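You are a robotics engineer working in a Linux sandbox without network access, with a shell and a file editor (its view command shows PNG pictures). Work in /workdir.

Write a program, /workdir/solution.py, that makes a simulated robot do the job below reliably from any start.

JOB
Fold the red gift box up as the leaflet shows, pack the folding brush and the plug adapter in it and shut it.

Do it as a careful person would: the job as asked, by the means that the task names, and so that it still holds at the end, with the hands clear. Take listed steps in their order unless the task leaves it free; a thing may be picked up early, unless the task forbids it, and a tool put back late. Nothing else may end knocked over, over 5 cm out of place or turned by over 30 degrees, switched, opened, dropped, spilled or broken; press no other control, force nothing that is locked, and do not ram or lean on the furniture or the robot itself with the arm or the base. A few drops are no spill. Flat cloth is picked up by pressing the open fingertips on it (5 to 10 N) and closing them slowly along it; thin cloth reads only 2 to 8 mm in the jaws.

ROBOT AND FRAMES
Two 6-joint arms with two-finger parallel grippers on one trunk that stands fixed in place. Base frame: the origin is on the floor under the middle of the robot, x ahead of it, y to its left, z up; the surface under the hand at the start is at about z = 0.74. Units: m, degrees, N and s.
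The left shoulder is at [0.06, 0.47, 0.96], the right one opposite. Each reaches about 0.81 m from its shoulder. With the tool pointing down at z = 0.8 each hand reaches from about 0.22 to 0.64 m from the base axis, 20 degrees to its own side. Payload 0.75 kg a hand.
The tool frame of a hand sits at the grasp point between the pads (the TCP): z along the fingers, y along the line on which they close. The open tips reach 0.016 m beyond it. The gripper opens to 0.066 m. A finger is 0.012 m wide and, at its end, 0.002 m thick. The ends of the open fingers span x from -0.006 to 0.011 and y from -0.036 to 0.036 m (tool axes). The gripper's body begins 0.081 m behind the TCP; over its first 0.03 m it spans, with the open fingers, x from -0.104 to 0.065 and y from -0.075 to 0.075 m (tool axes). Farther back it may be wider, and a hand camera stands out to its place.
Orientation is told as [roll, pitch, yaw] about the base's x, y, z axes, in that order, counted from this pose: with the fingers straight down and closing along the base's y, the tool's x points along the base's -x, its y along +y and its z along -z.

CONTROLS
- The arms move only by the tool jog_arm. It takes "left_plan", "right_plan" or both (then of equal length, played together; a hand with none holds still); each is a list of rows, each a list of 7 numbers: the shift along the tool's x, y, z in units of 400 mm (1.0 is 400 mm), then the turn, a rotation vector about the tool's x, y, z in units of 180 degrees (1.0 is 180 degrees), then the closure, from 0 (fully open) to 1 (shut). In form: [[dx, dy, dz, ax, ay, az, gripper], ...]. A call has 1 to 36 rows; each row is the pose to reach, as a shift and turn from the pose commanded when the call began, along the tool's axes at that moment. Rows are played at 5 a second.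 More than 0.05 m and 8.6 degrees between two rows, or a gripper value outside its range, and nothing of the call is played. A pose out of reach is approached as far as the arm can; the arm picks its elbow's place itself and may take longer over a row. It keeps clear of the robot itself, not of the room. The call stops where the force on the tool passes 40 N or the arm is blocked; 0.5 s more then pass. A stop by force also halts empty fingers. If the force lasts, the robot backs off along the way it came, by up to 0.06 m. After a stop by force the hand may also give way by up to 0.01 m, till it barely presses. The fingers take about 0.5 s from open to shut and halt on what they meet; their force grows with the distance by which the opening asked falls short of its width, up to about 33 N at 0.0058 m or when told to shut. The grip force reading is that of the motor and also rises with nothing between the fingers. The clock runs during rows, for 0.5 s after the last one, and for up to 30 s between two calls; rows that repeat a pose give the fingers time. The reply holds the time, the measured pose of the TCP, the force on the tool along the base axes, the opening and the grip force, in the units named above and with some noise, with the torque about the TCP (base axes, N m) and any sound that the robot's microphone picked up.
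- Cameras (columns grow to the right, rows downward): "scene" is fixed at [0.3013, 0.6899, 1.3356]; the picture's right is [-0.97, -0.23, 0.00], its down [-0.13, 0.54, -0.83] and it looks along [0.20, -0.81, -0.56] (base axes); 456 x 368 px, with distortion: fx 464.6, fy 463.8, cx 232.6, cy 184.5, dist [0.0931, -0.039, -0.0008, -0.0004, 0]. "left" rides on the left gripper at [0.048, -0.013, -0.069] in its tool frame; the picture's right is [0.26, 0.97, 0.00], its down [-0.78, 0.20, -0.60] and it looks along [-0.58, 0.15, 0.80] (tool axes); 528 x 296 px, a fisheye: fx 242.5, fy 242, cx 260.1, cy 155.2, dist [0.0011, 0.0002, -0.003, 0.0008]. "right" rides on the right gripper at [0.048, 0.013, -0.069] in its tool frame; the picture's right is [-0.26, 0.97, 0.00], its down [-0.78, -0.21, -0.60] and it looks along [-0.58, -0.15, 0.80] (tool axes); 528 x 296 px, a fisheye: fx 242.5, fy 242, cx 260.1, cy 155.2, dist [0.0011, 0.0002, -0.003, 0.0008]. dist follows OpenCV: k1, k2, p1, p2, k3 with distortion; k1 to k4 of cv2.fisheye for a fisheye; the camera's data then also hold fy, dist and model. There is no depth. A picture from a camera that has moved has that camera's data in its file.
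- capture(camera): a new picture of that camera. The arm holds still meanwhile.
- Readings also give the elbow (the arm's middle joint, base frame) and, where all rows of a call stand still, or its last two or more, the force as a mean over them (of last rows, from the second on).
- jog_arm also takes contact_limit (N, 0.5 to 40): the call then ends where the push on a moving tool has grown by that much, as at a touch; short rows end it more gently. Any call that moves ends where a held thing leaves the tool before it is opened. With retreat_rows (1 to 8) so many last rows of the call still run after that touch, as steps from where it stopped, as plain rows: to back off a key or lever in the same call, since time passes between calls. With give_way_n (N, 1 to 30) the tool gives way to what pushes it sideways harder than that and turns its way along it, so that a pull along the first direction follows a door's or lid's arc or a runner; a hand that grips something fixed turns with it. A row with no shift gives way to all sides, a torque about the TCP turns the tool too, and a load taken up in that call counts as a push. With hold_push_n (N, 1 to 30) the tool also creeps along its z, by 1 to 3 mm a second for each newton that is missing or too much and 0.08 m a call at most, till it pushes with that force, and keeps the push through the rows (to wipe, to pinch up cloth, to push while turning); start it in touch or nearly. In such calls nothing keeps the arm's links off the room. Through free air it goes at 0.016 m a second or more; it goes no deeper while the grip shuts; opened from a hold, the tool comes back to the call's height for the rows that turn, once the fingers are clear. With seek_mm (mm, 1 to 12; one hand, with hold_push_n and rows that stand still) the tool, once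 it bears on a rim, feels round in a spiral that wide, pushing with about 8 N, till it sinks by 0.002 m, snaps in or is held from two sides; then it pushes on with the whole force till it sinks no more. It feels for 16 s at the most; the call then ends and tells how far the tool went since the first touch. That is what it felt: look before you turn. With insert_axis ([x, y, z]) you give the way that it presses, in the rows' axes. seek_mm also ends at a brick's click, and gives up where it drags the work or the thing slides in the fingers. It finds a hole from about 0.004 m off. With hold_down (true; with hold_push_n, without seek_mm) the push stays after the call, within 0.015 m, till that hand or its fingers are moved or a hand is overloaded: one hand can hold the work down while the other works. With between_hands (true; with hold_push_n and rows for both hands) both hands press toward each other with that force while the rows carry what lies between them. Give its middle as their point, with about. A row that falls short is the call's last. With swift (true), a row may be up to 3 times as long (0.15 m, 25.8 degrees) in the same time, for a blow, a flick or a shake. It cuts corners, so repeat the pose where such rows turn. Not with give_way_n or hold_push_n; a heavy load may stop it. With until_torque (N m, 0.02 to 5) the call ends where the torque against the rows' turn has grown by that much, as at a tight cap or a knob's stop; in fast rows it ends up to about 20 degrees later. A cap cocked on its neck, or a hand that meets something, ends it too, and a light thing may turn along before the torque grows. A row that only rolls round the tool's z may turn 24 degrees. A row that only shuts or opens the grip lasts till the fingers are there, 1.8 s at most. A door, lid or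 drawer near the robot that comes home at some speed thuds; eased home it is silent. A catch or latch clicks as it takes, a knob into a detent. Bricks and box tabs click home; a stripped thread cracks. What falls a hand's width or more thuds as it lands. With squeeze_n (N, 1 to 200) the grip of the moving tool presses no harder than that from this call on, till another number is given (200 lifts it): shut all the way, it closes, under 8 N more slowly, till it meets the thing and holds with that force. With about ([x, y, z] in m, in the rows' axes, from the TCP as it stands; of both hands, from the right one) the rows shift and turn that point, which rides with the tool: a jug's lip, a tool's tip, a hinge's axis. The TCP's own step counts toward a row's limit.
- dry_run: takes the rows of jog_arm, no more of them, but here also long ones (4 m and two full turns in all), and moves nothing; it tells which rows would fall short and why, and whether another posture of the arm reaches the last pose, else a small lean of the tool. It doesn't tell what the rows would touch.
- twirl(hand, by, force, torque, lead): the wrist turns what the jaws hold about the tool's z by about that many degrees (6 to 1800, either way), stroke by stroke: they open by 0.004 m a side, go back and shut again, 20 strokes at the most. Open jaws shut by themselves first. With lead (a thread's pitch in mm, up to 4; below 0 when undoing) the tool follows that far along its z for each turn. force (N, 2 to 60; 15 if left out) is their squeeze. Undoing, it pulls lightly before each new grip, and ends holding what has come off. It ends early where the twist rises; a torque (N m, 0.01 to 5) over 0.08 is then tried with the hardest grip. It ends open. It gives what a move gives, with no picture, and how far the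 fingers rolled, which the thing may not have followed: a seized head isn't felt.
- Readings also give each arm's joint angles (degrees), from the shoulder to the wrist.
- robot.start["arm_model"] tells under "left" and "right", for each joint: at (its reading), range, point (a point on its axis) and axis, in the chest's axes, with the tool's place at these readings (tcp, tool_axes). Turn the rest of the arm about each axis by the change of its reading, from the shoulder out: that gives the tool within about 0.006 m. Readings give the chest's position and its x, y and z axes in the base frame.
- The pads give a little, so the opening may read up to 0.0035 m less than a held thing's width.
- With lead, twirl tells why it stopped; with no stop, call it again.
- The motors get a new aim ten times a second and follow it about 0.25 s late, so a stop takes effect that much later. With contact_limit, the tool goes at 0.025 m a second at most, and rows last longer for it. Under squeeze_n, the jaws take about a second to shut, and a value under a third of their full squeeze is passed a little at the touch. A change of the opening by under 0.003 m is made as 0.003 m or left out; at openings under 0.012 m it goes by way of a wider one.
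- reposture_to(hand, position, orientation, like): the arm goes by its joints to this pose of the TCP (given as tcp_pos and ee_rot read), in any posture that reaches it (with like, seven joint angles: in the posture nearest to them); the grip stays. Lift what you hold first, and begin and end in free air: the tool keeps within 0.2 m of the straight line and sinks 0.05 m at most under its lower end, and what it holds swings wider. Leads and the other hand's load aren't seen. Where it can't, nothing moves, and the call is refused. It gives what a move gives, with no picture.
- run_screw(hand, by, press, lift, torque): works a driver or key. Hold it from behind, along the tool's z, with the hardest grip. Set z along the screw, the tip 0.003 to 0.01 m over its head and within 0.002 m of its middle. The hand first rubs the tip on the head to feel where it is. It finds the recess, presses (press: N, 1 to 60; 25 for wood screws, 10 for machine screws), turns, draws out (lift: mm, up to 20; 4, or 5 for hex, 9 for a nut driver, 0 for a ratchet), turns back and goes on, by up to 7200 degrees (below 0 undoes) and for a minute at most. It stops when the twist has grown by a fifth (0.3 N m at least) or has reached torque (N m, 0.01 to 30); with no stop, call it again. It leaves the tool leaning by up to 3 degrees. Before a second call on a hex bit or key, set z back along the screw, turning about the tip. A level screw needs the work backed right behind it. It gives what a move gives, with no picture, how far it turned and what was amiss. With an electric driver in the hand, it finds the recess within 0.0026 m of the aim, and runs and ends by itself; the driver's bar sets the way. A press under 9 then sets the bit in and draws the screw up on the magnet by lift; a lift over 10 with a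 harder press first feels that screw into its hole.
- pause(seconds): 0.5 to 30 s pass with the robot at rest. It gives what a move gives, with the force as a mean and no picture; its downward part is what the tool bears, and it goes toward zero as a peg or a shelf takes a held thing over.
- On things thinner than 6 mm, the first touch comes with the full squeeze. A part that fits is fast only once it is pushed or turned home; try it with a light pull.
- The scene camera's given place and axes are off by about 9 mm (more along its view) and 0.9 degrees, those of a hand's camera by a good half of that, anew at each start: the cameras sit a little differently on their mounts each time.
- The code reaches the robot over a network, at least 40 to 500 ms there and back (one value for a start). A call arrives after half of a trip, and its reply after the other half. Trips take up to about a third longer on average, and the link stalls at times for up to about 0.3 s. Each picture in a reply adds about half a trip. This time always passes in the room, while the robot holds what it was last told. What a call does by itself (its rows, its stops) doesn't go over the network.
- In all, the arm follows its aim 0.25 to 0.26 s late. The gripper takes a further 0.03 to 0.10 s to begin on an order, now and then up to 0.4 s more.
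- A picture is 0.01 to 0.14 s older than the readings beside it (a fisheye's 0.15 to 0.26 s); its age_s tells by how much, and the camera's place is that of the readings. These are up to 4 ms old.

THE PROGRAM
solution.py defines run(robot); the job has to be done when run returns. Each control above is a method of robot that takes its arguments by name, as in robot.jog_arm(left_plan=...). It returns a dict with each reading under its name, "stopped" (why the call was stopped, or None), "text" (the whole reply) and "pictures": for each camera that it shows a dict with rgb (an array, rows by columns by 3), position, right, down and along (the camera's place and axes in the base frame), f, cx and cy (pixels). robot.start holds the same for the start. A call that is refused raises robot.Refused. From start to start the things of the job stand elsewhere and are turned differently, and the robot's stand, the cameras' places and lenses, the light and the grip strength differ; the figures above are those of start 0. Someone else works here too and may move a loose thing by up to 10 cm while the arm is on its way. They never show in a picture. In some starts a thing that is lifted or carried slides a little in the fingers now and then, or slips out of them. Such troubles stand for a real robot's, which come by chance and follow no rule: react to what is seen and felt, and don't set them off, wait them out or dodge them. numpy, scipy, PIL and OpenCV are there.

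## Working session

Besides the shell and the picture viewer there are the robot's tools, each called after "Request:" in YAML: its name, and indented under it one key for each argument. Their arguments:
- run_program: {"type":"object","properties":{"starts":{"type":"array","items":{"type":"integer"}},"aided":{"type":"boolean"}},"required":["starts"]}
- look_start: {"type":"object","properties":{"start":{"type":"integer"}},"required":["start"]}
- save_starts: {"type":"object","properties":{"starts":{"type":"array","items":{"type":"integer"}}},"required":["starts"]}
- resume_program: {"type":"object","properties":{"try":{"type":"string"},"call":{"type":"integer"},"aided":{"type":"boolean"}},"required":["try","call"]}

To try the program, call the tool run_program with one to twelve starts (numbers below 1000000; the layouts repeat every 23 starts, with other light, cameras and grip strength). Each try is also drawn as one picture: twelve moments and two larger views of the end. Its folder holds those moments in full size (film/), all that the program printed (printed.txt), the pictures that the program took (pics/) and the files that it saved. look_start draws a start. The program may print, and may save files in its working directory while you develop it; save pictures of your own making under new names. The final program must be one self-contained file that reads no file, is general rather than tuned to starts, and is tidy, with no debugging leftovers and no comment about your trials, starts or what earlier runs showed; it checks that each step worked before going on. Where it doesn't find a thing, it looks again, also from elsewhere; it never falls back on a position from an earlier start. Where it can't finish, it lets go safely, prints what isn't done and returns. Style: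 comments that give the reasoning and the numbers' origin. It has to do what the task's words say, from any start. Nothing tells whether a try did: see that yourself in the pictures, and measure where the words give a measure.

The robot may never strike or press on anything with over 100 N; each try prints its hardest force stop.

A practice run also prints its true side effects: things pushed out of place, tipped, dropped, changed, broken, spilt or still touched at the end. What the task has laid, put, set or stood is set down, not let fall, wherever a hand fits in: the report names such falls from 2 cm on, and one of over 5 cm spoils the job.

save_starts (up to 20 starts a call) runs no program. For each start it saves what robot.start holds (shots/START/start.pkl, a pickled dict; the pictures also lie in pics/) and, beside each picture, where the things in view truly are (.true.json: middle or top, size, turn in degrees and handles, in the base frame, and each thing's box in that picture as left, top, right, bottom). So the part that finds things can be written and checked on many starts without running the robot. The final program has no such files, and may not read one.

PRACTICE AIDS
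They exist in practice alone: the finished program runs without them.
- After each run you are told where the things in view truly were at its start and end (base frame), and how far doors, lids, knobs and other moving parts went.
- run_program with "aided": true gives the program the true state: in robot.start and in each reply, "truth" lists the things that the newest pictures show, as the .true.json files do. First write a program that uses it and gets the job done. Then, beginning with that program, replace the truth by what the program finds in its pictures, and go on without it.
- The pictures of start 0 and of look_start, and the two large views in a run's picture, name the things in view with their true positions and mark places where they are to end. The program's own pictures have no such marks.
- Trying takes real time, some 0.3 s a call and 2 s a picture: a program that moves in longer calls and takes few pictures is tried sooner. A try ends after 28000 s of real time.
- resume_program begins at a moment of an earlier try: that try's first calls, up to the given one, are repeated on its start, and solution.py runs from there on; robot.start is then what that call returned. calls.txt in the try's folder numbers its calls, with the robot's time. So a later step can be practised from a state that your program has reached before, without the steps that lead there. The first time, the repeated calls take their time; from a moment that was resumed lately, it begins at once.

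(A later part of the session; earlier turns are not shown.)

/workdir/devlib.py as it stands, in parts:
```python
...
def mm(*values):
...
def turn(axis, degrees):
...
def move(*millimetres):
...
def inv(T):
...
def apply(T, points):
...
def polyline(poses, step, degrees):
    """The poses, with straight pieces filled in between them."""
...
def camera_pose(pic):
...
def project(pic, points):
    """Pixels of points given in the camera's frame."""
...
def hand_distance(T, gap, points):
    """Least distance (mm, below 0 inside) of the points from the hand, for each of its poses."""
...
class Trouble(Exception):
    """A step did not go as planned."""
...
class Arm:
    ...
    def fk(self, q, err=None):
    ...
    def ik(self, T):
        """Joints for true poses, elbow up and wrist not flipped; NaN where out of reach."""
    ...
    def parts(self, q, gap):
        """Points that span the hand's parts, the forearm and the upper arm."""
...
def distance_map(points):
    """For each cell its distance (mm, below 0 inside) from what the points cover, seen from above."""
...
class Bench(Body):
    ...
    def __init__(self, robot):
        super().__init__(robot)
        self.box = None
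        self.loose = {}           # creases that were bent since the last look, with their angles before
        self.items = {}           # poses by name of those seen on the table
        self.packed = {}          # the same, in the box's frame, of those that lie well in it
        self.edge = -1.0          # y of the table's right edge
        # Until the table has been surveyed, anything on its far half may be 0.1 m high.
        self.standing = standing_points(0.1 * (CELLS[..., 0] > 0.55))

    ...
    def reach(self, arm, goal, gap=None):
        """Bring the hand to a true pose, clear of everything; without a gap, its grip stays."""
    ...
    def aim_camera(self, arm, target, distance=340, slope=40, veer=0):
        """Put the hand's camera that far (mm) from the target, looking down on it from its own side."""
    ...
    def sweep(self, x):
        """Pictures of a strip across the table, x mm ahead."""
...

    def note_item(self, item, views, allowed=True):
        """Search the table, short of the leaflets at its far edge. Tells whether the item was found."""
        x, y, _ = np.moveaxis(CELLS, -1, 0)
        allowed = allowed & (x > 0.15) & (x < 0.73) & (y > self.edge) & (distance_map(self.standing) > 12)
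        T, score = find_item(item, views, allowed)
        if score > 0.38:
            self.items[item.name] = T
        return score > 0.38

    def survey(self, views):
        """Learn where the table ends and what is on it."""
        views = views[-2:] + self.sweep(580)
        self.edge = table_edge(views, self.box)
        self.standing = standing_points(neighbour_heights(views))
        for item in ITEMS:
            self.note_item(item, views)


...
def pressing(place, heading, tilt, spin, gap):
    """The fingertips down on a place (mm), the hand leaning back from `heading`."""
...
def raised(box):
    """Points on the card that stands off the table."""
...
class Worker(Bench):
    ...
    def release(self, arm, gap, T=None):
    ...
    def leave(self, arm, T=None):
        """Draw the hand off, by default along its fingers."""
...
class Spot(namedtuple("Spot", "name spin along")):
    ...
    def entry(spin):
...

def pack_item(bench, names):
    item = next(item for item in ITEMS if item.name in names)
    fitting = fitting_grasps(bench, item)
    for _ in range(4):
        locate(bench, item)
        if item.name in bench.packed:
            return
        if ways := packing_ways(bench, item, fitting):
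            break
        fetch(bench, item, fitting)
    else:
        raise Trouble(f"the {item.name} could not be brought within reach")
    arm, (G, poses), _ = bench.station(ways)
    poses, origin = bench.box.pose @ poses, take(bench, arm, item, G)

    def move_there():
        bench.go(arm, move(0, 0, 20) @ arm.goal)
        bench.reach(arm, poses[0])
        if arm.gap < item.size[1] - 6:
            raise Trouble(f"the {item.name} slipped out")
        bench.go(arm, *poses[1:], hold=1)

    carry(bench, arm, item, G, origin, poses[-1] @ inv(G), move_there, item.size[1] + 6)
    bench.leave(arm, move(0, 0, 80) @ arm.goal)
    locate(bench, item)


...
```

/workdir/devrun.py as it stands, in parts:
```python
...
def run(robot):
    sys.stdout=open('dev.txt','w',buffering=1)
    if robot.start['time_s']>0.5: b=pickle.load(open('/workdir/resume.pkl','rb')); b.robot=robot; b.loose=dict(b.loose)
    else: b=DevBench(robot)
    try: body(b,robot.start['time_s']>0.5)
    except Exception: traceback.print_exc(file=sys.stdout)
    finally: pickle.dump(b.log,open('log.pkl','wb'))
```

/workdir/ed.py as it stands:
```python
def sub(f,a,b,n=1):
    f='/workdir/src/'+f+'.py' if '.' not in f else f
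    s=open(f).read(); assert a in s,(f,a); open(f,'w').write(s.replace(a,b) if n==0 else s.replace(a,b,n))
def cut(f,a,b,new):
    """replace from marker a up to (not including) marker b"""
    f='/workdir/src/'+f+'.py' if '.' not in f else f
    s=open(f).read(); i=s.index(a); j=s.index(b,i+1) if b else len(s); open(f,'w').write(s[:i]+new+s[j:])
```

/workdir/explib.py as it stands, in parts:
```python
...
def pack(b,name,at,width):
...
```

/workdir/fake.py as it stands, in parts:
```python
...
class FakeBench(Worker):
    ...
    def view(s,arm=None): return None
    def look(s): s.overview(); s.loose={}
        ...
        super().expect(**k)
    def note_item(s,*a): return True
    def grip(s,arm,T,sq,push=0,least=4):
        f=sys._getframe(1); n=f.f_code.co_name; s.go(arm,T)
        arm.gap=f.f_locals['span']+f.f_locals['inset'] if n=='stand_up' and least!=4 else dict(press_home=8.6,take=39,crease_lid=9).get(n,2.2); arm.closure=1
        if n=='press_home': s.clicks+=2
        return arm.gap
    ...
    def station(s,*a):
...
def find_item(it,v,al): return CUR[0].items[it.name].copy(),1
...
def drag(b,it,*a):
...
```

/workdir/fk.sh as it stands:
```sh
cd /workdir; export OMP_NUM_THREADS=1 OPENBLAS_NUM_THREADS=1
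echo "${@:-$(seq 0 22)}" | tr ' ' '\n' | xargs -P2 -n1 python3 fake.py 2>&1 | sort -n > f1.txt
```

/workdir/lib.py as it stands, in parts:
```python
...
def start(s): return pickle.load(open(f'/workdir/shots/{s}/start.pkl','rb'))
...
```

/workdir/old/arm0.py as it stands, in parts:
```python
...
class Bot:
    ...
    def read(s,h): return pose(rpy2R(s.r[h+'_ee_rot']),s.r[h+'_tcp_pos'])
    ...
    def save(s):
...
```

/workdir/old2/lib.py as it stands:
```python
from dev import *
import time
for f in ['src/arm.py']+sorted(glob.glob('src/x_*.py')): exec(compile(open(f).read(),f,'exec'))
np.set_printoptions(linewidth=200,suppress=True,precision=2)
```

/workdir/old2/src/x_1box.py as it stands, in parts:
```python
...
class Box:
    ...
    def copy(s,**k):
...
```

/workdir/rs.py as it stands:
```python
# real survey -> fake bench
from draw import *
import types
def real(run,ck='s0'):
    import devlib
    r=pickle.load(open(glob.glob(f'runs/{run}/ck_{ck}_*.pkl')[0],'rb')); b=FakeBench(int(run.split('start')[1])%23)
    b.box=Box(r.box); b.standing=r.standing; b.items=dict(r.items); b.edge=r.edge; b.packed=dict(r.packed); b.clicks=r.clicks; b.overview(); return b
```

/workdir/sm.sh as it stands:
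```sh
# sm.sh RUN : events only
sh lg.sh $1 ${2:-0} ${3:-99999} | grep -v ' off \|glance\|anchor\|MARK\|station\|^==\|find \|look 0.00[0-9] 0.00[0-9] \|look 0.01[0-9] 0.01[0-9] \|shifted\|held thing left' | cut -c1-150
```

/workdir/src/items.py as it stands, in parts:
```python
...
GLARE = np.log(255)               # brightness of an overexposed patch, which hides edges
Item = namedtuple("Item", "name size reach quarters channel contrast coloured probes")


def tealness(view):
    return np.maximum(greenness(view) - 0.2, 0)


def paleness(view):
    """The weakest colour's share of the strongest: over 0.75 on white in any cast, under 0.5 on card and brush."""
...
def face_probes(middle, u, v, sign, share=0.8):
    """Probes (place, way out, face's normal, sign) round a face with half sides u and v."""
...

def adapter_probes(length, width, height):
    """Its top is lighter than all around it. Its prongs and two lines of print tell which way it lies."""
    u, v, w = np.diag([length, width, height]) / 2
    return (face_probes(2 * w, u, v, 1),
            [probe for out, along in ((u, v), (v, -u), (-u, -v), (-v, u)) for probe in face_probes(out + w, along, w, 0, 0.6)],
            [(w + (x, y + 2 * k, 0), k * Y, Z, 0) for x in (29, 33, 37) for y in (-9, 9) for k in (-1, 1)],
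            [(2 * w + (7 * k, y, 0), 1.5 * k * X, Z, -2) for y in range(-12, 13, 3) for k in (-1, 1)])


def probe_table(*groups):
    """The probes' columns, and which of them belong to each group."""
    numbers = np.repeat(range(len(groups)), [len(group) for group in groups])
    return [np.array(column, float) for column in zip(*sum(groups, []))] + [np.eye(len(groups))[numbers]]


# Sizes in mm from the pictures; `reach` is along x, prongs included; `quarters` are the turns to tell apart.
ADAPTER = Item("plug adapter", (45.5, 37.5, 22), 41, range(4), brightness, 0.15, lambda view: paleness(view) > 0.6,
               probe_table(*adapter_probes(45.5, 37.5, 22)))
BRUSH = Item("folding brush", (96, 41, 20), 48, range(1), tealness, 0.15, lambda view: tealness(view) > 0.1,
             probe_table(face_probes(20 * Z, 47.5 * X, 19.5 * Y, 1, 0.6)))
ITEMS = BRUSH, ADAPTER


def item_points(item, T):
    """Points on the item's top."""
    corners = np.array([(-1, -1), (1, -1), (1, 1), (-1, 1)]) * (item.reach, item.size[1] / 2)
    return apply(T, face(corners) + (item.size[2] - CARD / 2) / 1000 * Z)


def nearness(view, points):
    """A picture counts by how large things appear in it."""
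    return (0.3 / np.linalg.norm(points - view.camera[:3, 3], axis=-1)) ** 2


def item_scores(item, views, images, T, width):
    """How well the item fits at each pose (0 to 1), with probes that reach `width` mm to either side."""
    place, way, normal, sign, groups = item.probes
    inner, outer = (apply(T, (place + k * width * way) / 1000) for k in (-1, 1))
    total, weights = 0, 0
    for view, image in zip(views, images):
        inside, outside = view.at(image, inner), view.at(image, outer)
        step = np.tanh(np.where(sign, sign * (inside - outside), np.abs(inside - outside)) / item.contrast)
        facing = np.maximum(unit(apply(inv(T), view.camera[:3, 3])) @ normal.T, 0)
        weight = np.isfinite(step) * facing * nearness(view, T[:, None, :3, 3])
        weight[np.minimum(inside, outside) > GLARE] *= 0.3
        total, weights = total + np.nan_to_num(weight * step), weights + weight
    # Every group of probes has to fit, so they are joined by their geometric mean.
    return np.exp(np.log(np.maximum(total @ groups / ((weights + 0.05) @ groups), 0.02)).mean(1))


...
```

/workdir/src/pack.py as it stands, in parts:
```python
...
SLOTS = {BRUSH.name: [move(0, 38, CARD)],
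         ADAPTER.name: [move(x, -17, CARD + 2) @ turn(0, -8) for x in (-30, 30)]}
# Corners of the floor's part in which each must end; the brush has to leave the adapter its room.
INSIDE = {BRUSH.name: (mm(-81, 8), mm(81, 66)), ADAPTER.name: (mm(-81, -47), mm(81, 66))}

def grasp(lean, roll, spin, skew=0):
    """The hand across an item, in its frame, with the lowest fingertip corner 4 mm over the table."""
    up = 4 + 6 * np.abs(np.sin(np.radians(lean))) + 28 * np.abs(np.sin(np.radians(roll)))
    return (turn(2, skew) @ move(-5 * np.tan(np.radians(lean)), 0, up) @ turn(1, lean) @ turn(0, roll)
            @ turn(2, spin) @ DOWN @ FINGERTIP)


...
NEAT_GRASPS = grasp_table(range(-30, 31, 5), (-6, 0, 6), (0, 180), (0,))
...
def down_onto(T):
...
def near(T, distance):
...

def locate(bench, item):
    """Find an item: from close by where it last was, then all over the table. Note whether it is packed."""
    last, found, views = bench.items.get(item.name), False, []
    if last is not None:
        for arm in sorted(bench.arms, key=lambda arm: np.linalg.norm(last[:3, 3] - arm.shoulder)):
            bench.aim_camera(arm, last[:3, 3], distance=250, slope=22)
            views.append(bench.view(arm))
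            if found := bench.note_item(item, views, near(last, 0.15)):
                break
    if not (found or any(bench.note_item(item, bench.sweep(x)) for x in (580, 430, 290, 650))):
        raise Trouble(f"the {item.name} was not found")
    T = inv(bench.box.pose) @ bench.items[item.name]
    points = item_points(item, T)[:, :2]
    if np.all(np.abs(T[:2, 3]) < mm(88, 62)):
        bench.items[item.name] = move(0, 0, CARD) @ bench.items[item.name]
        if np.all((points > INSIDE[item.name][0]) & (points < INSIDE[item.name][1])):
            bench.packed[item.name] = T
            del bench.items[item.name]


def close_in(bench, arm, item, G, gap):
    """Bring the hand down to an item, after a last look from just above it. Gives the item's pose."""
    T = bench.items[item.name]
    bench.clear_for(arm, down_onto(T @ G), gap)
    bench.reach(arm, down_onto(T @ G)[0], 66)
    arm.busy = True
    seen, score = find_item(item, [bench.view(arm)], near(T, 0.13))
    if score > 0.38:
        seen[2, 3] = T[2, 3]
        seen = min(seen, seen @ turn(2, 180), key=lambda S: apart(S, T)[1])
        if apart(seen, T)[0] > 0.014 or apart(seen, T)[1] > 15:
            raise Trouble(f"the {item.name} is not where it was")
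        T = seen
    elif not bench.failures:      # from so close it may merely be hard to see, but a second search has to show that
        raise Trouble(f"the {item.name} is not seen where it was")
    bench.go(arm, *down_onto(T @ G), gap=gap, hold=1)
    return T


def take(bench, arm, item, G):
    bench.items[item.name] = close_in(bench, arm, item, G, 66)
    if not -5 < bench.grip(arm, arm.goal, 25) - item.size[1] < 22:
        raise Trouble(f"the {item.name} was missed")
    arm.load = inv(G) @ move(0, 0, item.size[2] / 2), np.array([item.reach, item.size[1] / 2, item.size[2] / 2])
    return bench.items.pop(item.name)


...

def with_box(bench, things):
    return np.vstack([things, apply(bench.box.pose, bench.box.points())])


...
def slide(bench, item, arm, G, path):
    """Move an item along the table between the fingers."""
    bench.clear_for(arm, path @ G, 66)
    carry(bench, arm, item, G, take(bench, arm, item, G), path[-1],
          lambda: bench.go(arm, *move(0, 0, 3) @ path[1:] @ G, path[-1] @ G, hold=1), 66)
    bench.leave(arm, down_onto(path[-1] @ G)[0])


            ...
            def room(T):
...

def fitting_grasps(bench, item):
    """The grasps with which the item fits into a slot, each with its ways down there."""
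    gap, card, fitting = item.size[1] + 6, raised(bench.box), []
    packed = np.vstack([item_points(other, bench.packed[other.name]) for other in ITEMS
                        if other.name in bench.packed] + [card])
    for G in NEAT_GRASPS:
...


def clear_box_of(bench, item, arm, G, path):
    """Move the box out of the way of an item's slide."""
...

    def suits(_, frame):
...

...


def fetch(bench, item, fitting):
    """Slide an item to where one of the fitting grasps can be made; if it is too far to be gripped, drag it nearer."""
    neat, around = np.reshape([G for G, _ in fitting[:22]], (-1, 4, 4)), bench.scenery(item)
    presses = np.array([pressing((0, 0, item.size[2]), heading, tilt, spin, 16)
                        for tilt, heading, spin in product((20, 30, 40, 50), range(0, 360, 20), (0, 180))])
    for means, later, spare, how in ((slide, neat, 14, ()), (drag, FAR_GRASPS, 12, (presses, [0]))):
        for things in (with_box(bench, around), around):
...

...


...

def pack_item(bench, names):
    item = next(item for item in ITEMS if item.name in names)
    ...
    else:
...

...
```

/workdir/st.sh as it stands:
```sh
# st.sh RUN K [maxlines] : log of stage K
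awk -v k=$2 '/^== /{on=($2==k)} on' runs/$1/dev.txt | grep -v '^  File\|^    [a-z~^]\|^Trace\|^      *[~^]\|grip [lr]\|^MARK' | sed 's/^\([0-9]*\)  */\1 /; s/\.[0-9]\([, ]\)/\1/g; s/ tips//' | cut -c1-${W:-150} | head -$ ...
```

```bash
cd /workdir && cp src/pack.py old2/pack_v1.py && python - <<'E'
from ed import *
cut('items','Item = namedtuple','def tealness','''Item = namedtuple("Item", "name size reach quarters channel coloured probes least")


''')
cut('items','def adapter_probes','def item_points','''def probe_table(*groups):
    """The probes' columns, and which of them belong to each group."""
    numbers = np.repeat(range(len(groups)), [len(group) for group in groups])
    return [np.array(column, float) for column in zip(*sum(groups, []))] + [np.eye(len(groups))[numbers]]


def adapter(size, prongs, printed):
    """Its top is lighter than all around it. Its prongs and two lines of print tell which way it lies."""
    u, v, w = np.diag(size) / 2
    faces = (u, v), (v, -u), (-u, -v), (-v, u)
    groups = [face_probes(2 * w, u, v, 1),
              [probe for out, along in faces for probe in face_probes(out + w, along, w, 0, 0.6)],
              [(w + x * X + k * (prongs + 2 * j * Y), k * j * Y, Z, 0) for x in (29, 33, 37) for k in (-1, 1) for j in (-1, 1)],
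              [(2 * w + (7 * k, y, 0), 1.5 * k * X, Z, -2) for y in range(-12, 13, 3) for k in (-1, 1)]]
    return Item("plug adapter", size, 41, range(4), brightness, lambda view: paleness(view) > 0.6,
                probe_table(*groups[:3 + printed]), 0.52)


# Sizes in mm from the pictures; `reach` is along x, prongs included; `quarters` are the turns to
# tell apart; `least` is a score between what the item gets and what other things do.
ADAPTER = adapter((45.5, 37.5, 22), 9 * Y, True)
BRUSH = Item("folding brush", (96, 41, 20), 48, range(1), tealness, lambda view: tealness(view) > 0.1,
             probe_table(face_probes(20 * Z, 47.5 * X, 19.5 * Y, 1, 0.6)), 0.38)
ITEMS = BRUSH, ADAPTER
# How else they may lie after a fall: upside down, which hardly changes the brush, or on a side.
TUMBLED = {BRUSH.name: [], ADAPTER.name: [adapter((45.5, 37.5, 22), 9 * Y, False), adapter((45.5, 22, 37.5), 9 * Z, False)]}


''')
sub('items','item.contrast','CONTRAST',0)
sub('items','Item = namedtuple','''CONTRAST = 0.15                   # a step that counts as a clear edge
Item = namedtuple''')
sub('items','''    corners = np.array([(-1, -1), (1, -1), (1, 1), (-1, 1)]) * (item.reach, item.size[1] / 2)
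''','''    back, half = -item.size[0] / 2, item.size[1] / 2
    corners = np.array([(back, -half), (item.reach, -half), (item.reach, half), (back, half)])
''')
sub('bench','''        self.packed = {}          # the same, in the box's frame, of those that lie well in it
''','''        self.boxed = {}           # the same, in the box's frame, of those that lie in it
        self.fallen = set()       # the names of those that have slipped out of the fingers
''')
cut('bench','    def note_item','    def survey','''    def note_item(self, item, views, allowed=True):
        """Search the table as far as the hands get. Gives the item as it lies, or None."""
        x, y, _ = np.moveaxis(CELLS, -1, 0)
        allowed = allowed & (x > 0.15) & (x < 0.73) & (y > self.edge) & (y < 0.5) & (distance_map(self.standing) > 12)
        kinds = [item] + TUMBLED[item.name] * (item.name in self.fallen)
        T, score, item = max(((*find_item(kind, views, allowed), kind) for kind in kinds), key=lambda entry: entry[1])
        if score > item.least:
            self.items[item.name] = T
            return item

''')
cut('pack','# Corners of the floor','def grasp(','''FLOOR = mm(-82, -49), mm(82, 68)   # corners of the floor's part that the wings and the flap leave free


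''')
cut('pack','def locate','def close_in','''def lies_well(bench, item):
    """Whether an item is in the box and in nothing's way: the brush has to leave the adapter its room."""
    if item.name not in bench.boxed:
        return False
    points = item_points(item, bench.boxed[item.name])[:, :2]
    return np.all((points > FLOOR[0]) & (points < FLOOR[1])) and (ADAPTER.name in bench.boxed or points[:, 1].min() > 0.008)


def unbox(bench, item):
    """From now on the box stays where it is, and an item in it is treated like one on the table."""
    if item.name in bench.boxed:
        bench.items[item.name] = bench.box.pose @ bench.boxed.pop(item.name)


def locate(bench, item):
    """Find an item, from close by where it last was and then all over the table. Gives it as it lies."""
    unbox(bench, item)
    last, found, views = bench.items.get(item.name), None, []
    if last is not None:
        for arm in sorted(bench.arms, key=lambda arm: np.linalg.norm(last[:3, 3] - arm.shoulder)):
            bench.aim_camera(arm, last[:3, 3], distance=250, slope=22)
            views.append(bench.view(arm))
            if found := bench.note_item(item, views, near(last, 0.15)):
                break
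    for x in (580, 430, 290, 650):
        found = found or bench.note_item(item, bench.sweep(x))
    if not found:
        raise Trouble(f"the {item.name} was not found")
    T = inv(bench.box.pose) @ bench.items[item.name]
    if np.all(np.abs(T[:2, 3]) < mm(88, 62)):
        bench.boxed[item.name] = move(0, 0, CARD) @ T
        del bench.items[item.name]
    return found


''')
sub('pack','    if score > 0.38:','    if score > item.least:')
cut('pack','def take','def with_box','''def take(bench, arm, item, G, gap, askew):
    """Grip an item. `askew` is by how much (mm) it may be wider in the fingers than it is."""
    bench.items[item.name] = close_in(bench, arm, item, G, gap)
    if not -5 < bench.grip(arm, arm.goal, 25) - item.size[1] < askew:
        raise Trouble(f"the {item.name} was not gripped by its sides")
    arm.load = inv(G) @ move(0, 0, item.size[2] / 2), np.array([item.reach, item.size[1] / 2, item.size[2] / 2])
    return bench.items.pop(item.name)


def carry(bench, arm, item, G, origin, goal, move_there, play):
    """Bring the held item to `goal` and open by `play`; if the way fails with it still in the hand, put it back."""
    try:
        move_there()
    except Trouble:
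        goal = arm.now @ inv(G)
        goal[2, 3] = TABLE
        if arm.gap > item.size[1] - 6:
            goal = origin
            bench.reach(arm, down_onto(goal @ G)[0])
            bench.go(arm, goal @ G, hold=1)
        else:
            bench.fallen.add(item.name)
        raise
    finally:
        bench.items[item.name], arm.load = goal, None
    bench.release(arm, min(arm.gap + play, 66))


''')
sub('pack','take(bench, arm, item, G), path[-1],','take(bench, arm, item, G, 66, 22), path[-1],')
sub('pack','path[-1] @ G, hold=1), 66)','path[-1] @ G, hold=1), 30)')
sub('pack','''                locate(bench, item)
                if plan''','''                item = locate(bench, item)
                if plan''')
cut('pack','def fitting_grasps','def clear_box_of','''def fits_in(bench, item):
    """A test of whether the hand's poses in the box's frame are clear of its walls and, nearly, of the other item."""
    card = raised(bench.box)
    others = np.vstack([card] + [item_points(other, bench.boxed[other.name]) for other in ITEMS
                                 if other.name in bench.boxed and other.name != item.name])
    return lambda poses, gap: hand_distance(poses, gap, card).min() > 3 and hand_distance(poses, gap, others).min() > -3


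def fitting_grasps(bench, item):
    """The grasps with which the item fits into a slot, each with its ways down there."""
    fits, fitting = fits_in(bench, item), []
    for G in NEAT_GRASPS:
        # The way down is nearer to the box's middle than the slot is.
        ways = [move(0, -200 * slot[1, 3] * np.array([1, 1, 0]), [80, 30, 0]) @ slot @ turn(2, flip) @ G
                for slot, flip in product(SLOTS[item.name], (0, 180))]
        fitting.append((G, [poses for poses in ways if fits(poses, item.size[1] + 6)]))
    return [(G, ways) for G, ways in fitting if ways]


def presses_on(item, tilts):
    return np.array([pressing((0, 0, item.size[2]), heading, tilt, spin, 16)
                     for tilt, heading, spin in product(tilts, range(0, 360, 20), (0, 180))])


''')
sub('pack','''    presses = np.array([pressing((0, 0, item.size[2]), heading, tilt, spin, 16)
                        for tilt, heading, spin in product((20, 30, 40, 50), range(0, 360, 20), (0, 180))])
''','''    presses = presses_on(item, (20, 30, 40, 50))
''')
cut('pack','def pack_item','\0','') if 0 else None
s=open('src/pack.py').read(); s=s[:s.index('def pack_item')]+'''def repacking_ways(bench, item, fitting):
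    """The same for an item that has fallen into the box and lies badly there."""
    T, fits, gap = bench.boxed[item.name], fits_in(bench, item), item.size[1] + 10
    return [Way((G, poses), np.array([*down_onto(T @ G), *poses]), gap)
            for G, ways in fitting if fits(down_onto(T @ G), np.array([66, gap])) for poses in ways][:40]


def centre(bench, item):
    """Draw an item in the box off the walls, so that the fingers fit round it."""
    T, fits = bench.boxed[item.name], fits_in(bench, item)
    goal = T.copy()
    goal[:2, 3] = mm(0, -12 * (len(bench.boxed) > 1)) - T[:2, 0] * (item.reach - item.size[0] / 2) / 2000
    path = polyline([T, goal], 0.008, 4)
    ways = [Way(G, np.array([*down_onto(T @ G), *down_onto(goal @ G)[::-1]]), 16) for G in presses_on(item, (5, 15))]
    arm, G, _ = bench.station([way for way in ways if fits(way.poses, np.array([66, 16, 16, 16]))])
    unbox(bench, item)
    drag(bench, item, arm, G, bench.box.pose @ path)
    bench.look()


def pack_item(bench, items):
    for _ in range(4):
        item = locate(bench, items[0])
        if lies_well(bench, item):
            return
        fitting, boxed = fitting_grasps(bench, item), item.name in bench.boxed
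        if ways := (repacking_ways if boxed else packing_ways)(bench, item, fitting):
            break
        centre(bench, item) if boxed else fetch(bench, item, fitting)
    else:
        raise Trouble(f"the {item.name} could not be brought within reach")
    arm, (G, poses), _ = bench.station(ways)
    unbox(bench, item)
    poses, origin = bench.box.pose @ poses, take(bench, arm, item, G, item.size[1] + 10 if boxed else 66, 5)

    def move_there():
        bench.go(arm, move(0, 0, 20) @ arm.goal)
        bench.reach(arm, poses[0])
        if arm.gap < item.size[1] - 6:
            raise Trouble(f"the {item.name} slipped out")
        bench.go(arm, *poses[1:], hold=1)
        if arm.now[2, 3] - arm.goal[2, 3] > 0.011:
            raise Trouble(f"the {item.name} did not get down to the floor")

    carry(bench, arm, item, G, origin, poses[-1] @ inv(G), move_there, 6)
    bench.leave(arm, move(0, 0, 80) @ arm.goal)
    # Setting one down may have shifted the other.
    for other in ITEMS:
        if other.name == item.name or other.name in bench.boxed:
            locate(bench, other)
'''
open('src/pack.py','w').write(s)
E
grep -n "packed" src/*.py devrun.py fake.py rs.py | grep -v '"""\|print(' | cut -c1-170
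```

```text
src/main.py:18:            ("pack the brush and the adapter", pack_item, [item.name for item in ITEMS], bench.packed.__contains__),
rs.py:7:    b.box=Box(r.box); b.standing=r.standing; b.items=dict(r.items); b.edge=r.edge; b.packed=dict(r.packed); b.clicks=r.clicks; b.overview(); return b
```

```bash
cd /workdir && python - <<'E'
from ed import *
cut('items','# How else they may','def item_points','''# How each lies at first, and how else after a fall: upside down, which hardly changes the brush, or on a side.
KINDS = {BRUSH.name: [BRUSH],
         ADAPTER.name: [ADAPTER, adapter((45.5, 37.5, 22), 9 * Y, False), adapter((45.5, 22, 37.5), 9 * Z, False)]}


''')
sub('bench','kinds = [item] + TUMBLED[item.name] * (item.name in self.fallen)','kinds = KINDS[item.name][:None if item.name in self.fallen else 1]')
sub('pack','''def lies_well(bench, item):''','''def lies_well(bench, name):''')
sub('pack','''    if item.name not in bench.boxed:
        return False
    points = item_points(item, bench.boxed[item.name])[:, :2]''','''    if name not in bench.boxed:
        return False
    points = item_points(KINDS[name][0], bench.boxed[name])[:, :2]''')
sub('pack','''def pack_item(bench, items):
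    for _ in range(4):
        item = locate(bench, items[0])
        if lies_well(bench, item):''','''def pack_item(bench, names):
    for _ in range(4):
        item = locate(bench, KINDS[names[0]][0])
        if lies_well(bench, item.name):''')
sub('pack','''        centre(bench, item) if boxed else fetch(bench, item, fitting)
''','''        if boxed:
            centre(bench, item)
        else:
            fetch(bench, item, fitting)
''')
sub('main','[item.name for item in ITEMS], bench.packed.__contains__)','list(KINDS), lambda name: lies_well(bench, name))')
E
sed -i 's/b.packed=dict(r.packed)/b.boxed=dict(getattr(r,"boxed",{}))/' rs.py
sed -i 's/def note_item(s,\*a): return True/def note_item(s,it,*a): return it/' fake.py
sed -i 's/b.loose=dict(b.loose)$/b.loose=dict(b.loose); b.boxed=getattr(b,"boxed",None) or dict(getattr(b,"packed",{})); b.fallen=getattr(b,"fallen",set())/' devrun.py
sed -i 's/dict(press_home=8.6,take=39,crease_lid=9)/dict(press_home=8.6,take=39,crease_lid=9)/' fake.py
sed -i 's/def _x//' fake.py; sh fk.sh 20 21 >/dev/null; cat f1.txt | cut -c1-300; sed -n '/^class Rb/,+1p' fake.py >/dev/null; ls runs/099_start2[01]/ck_s[89]*; sh sm.sh 099_start22 | sed -n '/== 8/,/== 9/p' | cut -c1-120| sed 's/RW[~=].*//'; sh sm.sh 099_start19 | grep -B3 -A3 Starting | cut -c1-120
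```

```text
20 13s shifts 7 rows 3966 |rpaR(368,-39,1)(400,-70,10)R|osiR(357,-59,10)R|feaRRpL(340,-30,10)L|cfr(370,-30,10)RpLOW36/-3|rinRp|pta|rpaL(370,-30,-10)L|rbapL|pitLR|cliLp|tli(385,50,80)L|pliL
21 13s shifts 6 rows 3751 |rpaR(370,-90,-30)pRpp|osiRpR|feapLRR(325,-90,-40)R|cfr(355,-90,-10)Rp|rinRp|pta|rpaL(355,-90,0)L|rba(325,10,0)L|pitRR|cliLp|tli(385,50,80)L|pliL
runs/099_start20/ck_s8_727.pkl
runs/099_start20/ck_s9_776.pkl
runs/099_start21/ck_s8_663.pkl
runs/099_start21/ck_s9_709.pkl
(425 -164 28.6)  | err -2 -0 -0  edge -0.352
 460 NOTE heard: click, click
Starting the step over: the right arm cannot follow its path.
```

```bash
cd /workdir && sh st.sh 099_start22 8 32 | cut -c1-100| sed 's/back[~=].*//'; grep -B3 -A2 Starting runs/099_start19/dev.txt | cut -c1-130 | sed 's/  */ /g'
```

```text
== 8 pack the brush and the adapter
 find fold 0.71 [656 165. ]
 find fold 0.73 [657 162.6]
664 l off 7,-2,26 237,223,31 298,243,46 F -29,6,8 gap 65 (360 -26 -10.0) 
665 l off 8,-2,25 268,233,37 268,233,37 F -24,6,7 gap 0 (360 -26 -10.0) 
Starting the step over: the folding brush was missed.
666 l off 8,-2,22 261,231,32 276,236,36 F -16,4,6 gap 16 (360 -26 -10.0) 
667 l off 1,-1,-0 243,243,46 258,248,49 F 15,-3,-1 gap 16 (360 -26 -10.0) 
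672 look 0.003 0.003 (363 -20 -9.0) 
 find fold 0.72 [652 166.7]
 find fold 0.72 [654 164.5]
679 l off -1,-0,-2 225,226,3 286,246,16 F -5,1,1 gap 65 (360 -26 -10.0) 
680 l off 0,0,-1 237,230,7 277,243,15 F -1,0,3 gap 42 (360 -26 -10.0) 
681 l off 0,0,-1 237,230,7 276,243,15 F -4,1,2 gap 42 (360 -26 -10.0) 
682 l off 2,1,-1 167,246,7 206,260,15 F 6,-0,5 gap 42 (360 -26 -10.3) 
683 l off 0,1,-1 154,242,4 215,264,17 F 2,-0,1 gap 65 (360 -26 -10.3) 
684 l off 0,1,-0 154,242,50 215,263,63 F 0,0,-4 gap 65 (360 -26 -10.3) 
 find fold 0.75 [585. 190.]
688 station L 
 find fold 0.78 [586. 185.]
692 l off -2,1,-1 150,243,2 215,255,2 F -4,2,3 gap 65 (360 -26 -10.3) 
693 l off -1,1,-4 164,246,-0 201,252,-0 F 1,-0,3 gap 38 (360 -26 -10.3) 
694 l off -1,1,-4 164,246,-0 201,252,-0 F 9,-3,4 gap 38 (360 -26 -10.3) 
695 l off 1,-0,2 167,244,26 204,251,26 F 5,-2,-3 gap 38 (360 -26 -10.3) 
696 l off -1,0,0 164,245,49 202,252,49 F -0,-0,-3 gap 38 (360 -26 -10.3) 
698 l off -2,0,-2 164,245,2 201,252,2 F -5,2,1 gap 38 (360 -26 -10.3) 
Starting the step over: the left arm has no free way.
699 l off -3,0,-2 154,243,1 207,253,1 F -13,5,2 gap 54 (360 -26 -10.3) 
700 l off 1,-2,0 158,241,44 211,251,44 F 7,-2,-2 gap 54 (360 -26 -10.3) 
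706 look 0.002 0.002 (363 -20 -9.0) 
 find fold 0.75 [582. 189.]
709 station L 
707 look 0.005 0.005 (361 34 -0.5) back=40 lid=6 flap=41 RW=71 LW=74 | err -1 -1 0.2 RFE-4 lid+5
 find plug 0.44 [ 690.8 -232.9]
 find plug 0.61 [ 693.4 -231.2]
Starting the step over: the right arm cannot follow its path.
714 r off 0,-1,1 tips 353.8,-292.7,91.7 291.9,-270.5,86.0 F 13,3,-2 gap 66.0 (362 35 -0.7) back=42 flap=41 RW=71 LW=73
719 look 0.006 0.006 (361 34 -0.4) back=40 lid=5 flap=40 RW=71 LW=74 | err -2 -1 0.2 lid+5
```

```bash
cd /workdir && cat > solution.py <<'E'
def run(robot):
    for c in ('scene','left','right'): robot.capture(camera=c)
    print({k:v for k,v in robot.start.items() if k.startswith('left') })
E
```

```text
(no output)
```

Request:
resume_program:
  try: "099_start22"
  call: 664

```text
start 22: the program ran to its end; ended at 1235 s after 3 calls; force stops 0; side effects: none; picture: runs/100_start22/film.png
truly, at the start (base frame, m): red gift box middle [0.357, -0.088, 0.741], turned 37.0 degrees; folding brush middle [0.66, 0.152, 0.75], turned 73.0 degrees; red gift box inside top [0.356, -0.087, 0.743], turned 37.0 degrees; plug adapter middle [0.616, -0.172, 0.751], turned -158.0 degrees; red gift box left front ear middle [0.318, -0.234, 0.741], turned to -0.0 degrees (shut 90.0, open 0.0); red gift box front wall middle [0.415, -0.164, 0.741], turned to -0.0 degrees (shut 90.0, open 0.0); red gift box wall top middle [0.435, -0.189, 0.741], turned to -0.0 degrees (shut 90.0, open 0.0); red gift box left side middle [0.262, -0.161, 0.741], turned to 0.0 degrees (shut 90.0, open 0.0); red gift box inner wall middle [0.454, -0.214, 0.741], turned to -0.0 degrees (shut 90.0, open 0.0); red gift box right lid wing middle [0.329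, 0.127, 0.741], turned to 0.0 degrees (shut 90.0, open 0.0); red gift box right back ear middle [0.397, 0.058, 0.741], turned to 0.0 degrees (shut 90.0, open 0.0); red gift box lid middle [0.245, 0.059, 0.741], turned to -0.0 degrees (shut 90.0, open 0.0); red gift box back wall middle [0.3, -0.012, 0.741], turned to -0.0 degrees (shut 90.0, open 0.0); red gift box lid flap middle [0.193, 0.127, 0.741], turned to -0.0 degrees (shut 90.0, open 0.0); red gift box left back ear middle [0.206, -0.087, 0.741], turned to 0.0 degrees (shut 90.0, open 0.0); red gift box right front ear middle [0.509, -0.089, 0.741], turned to -0.0 degrees (shut 90.0, open 0.0)
truly, at the end (base frame, m): red gift box middle [0.36, -0.026, 0.741], turned -10.0 degrees; folding brush middle [0.66, 0.152, 0.75], turned 73.0 degrees; red gift box inside top [0.36, -0.024, 0.743], turned -10.0 degrees; plug adapter middle [0.616, -0.172, 0.751], turned -158.0 degrees; long finger middle [0.615, 0.295, 0.766], turned -90.0 degrees; long finger middle [0.565, 0.295, 0.766], turned -90.0 degrees; red gift box right lid wing middle [0.478, 0.098, 0.838], turned to 71.4 degrees (shut 90.0, open 0.0); short finger middle [0.615, 0.345, 0.76], turned -90.0 degrees; short finger middle [0.515, 0.295, 0.76], turned -90.0 degrees; short finger middle [0.565, 0.345, 0.76], turned -90.0 degrees; gift box leaflet middle [0.82, -0.022, 0.873], turned -91.0 degrees; long finger middle [0.515, 0.345, 0.766], turned -90.0 degrees; red gift box wall top middle [0.349, -0.089, 0.799], turned to 81.1 degrees (shut 90.0, open 0.0); red gift box right back ear middle [0.433, 0.027, 0.77], turned to 86.4 degrees (shut 90.0, open 0.0); red gift box lid middle [0.388, 0.125, 0.822], turned to 0.4 degrees (shut 90.0,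 open 0.0); red gift box inner wall middle [0.349, -0.085, 0.771], turned to 98.1 degrees (shut 90.0, open 0.0)
truly, parts that move: red gift box left front ear turns from 90 (shut) to 0 (open) degrees: -0 at the start, -27.9 to 149.8 on the way, 89.6 at the end; red gift box front wall turns from 90 (shut) to 0 (open) degrees: -0 at the start, -1.1 to 90.5 on the way, 89.6 at the end; red gift box wall top turns from 90 (shut) to 0 (open) degrees: -0 at the start, -0.2 to 98.4 on the way, 81.1 at the end; red gift box left side turns from 90 (shut) to 0 (open) degrees: 0 at the start, 0 to 148.6 on the way, 89.9 at the end; red gift box inner wall turns from 90 (shut) to 0 (open) degrees: -0 at the start, -0 to 109.1 on the way, 98.1 at the end; red gift box right lid wing turns from 90 (shut) to 0 (open) degrees: 0 at the start, 0 to 123.9 on the way, 71.4 at the end; red gift box right back ear turns from 90 (shut) to 0 (open) degrees: 0 at the start, -36.9 to 148.6 on the way, 86.4 at the end; red gift box lid turns from 90 (shut) to 0 (open) degrees: -0 at the start, -1 to 7.8 on the way, 0.4 at the end
{'left_tcp_pos': [0.6628, 0.1566, 0.7987], 'left_ee_rot': [-13.6, 25.3, 94.5], 'left_force': [-28.9, 12.2, 8.0], 'left_torque': [0.01, -0.01, 0.03], 'left_finger_gap': 0.0659, 'left_grip_force': 0.0, 'left_joint angles': [23.1, 68.1, 0.0, 30.0, 17.7, 58.6, 114.4], 'left_elbow': [0.337, 0.3521, 1.0161], "left joints allow a turn about the tool's z of": [290.0, -60.0]}
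```

```bash
cd /workdir && cat > t3.py <<'E'
from lib import *
import devlib
r=pickle.load(open(glob.glob('runs/099_start22/ck_s8_*.pkl')[0],'rb'))
def pic(n):
    f=glob.glob(f'runs/100_start22/pics/*_{n}.json')[-1]; p=json.load(open(f)); p['rgb']=np.array(Image.open(f[:-4]+'png').convert('RGB')); return p
S,R=pic('scene'),pic('left')
arm=r.arms[0]; read=camera_pose(R)@inv(arm.mount); err=arm.err.copy(); arm.err=err*0; q=arm.ik(read); arm.err=err
T=arm.fk(q); print('standing',hand_distance(T,66,r.standing),'box',hand_distance(T,66,apply(r.box.pose,r.box.points())))
P=apply(inv(T),np.array([(.615,.295,.79),(.565,.295,.79),(.615,.345,.78),(.565,.345,.78)]))*1000; print(P)
cam=camera_pose(S); k=4
im=cv2.resize(S['rgb'],None,fx=k,fy=k,interpolation=cv2.INTER_CUBIC); im=np.clip(im*1.5,0,255).astype(np.uint8)
for p in arm.parts(q,65)[:6]:
    uv=project(S,apply(inv(cam),p)); h=cv2.convexHull(uv.astype(np.float32))[:,0]
    cv2.polylines(im,[np.round((h+.5)*k).astype(np.int32)],True,(0,255,255),1)
c=project(S,apply(inv(cam)@T,mm(0,0,-60)[None]))[0].astype(int)
Image.fromarray(im[max(c[1]-90,0)*k:(c[1]+90)*k,max(c[0]-90,0)*k:(c[0]+100)*k]).save('v/a.png')
E
python t3.py
```

```text
standing 36.70937973714998 box 79.75048475720418
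[[-123.4   25.7  -53.6]
 [-125.5   74.   -66.6]
 [-173.6   21.4  -61.4]
 [-175.7   69.6  -74.5]]
```

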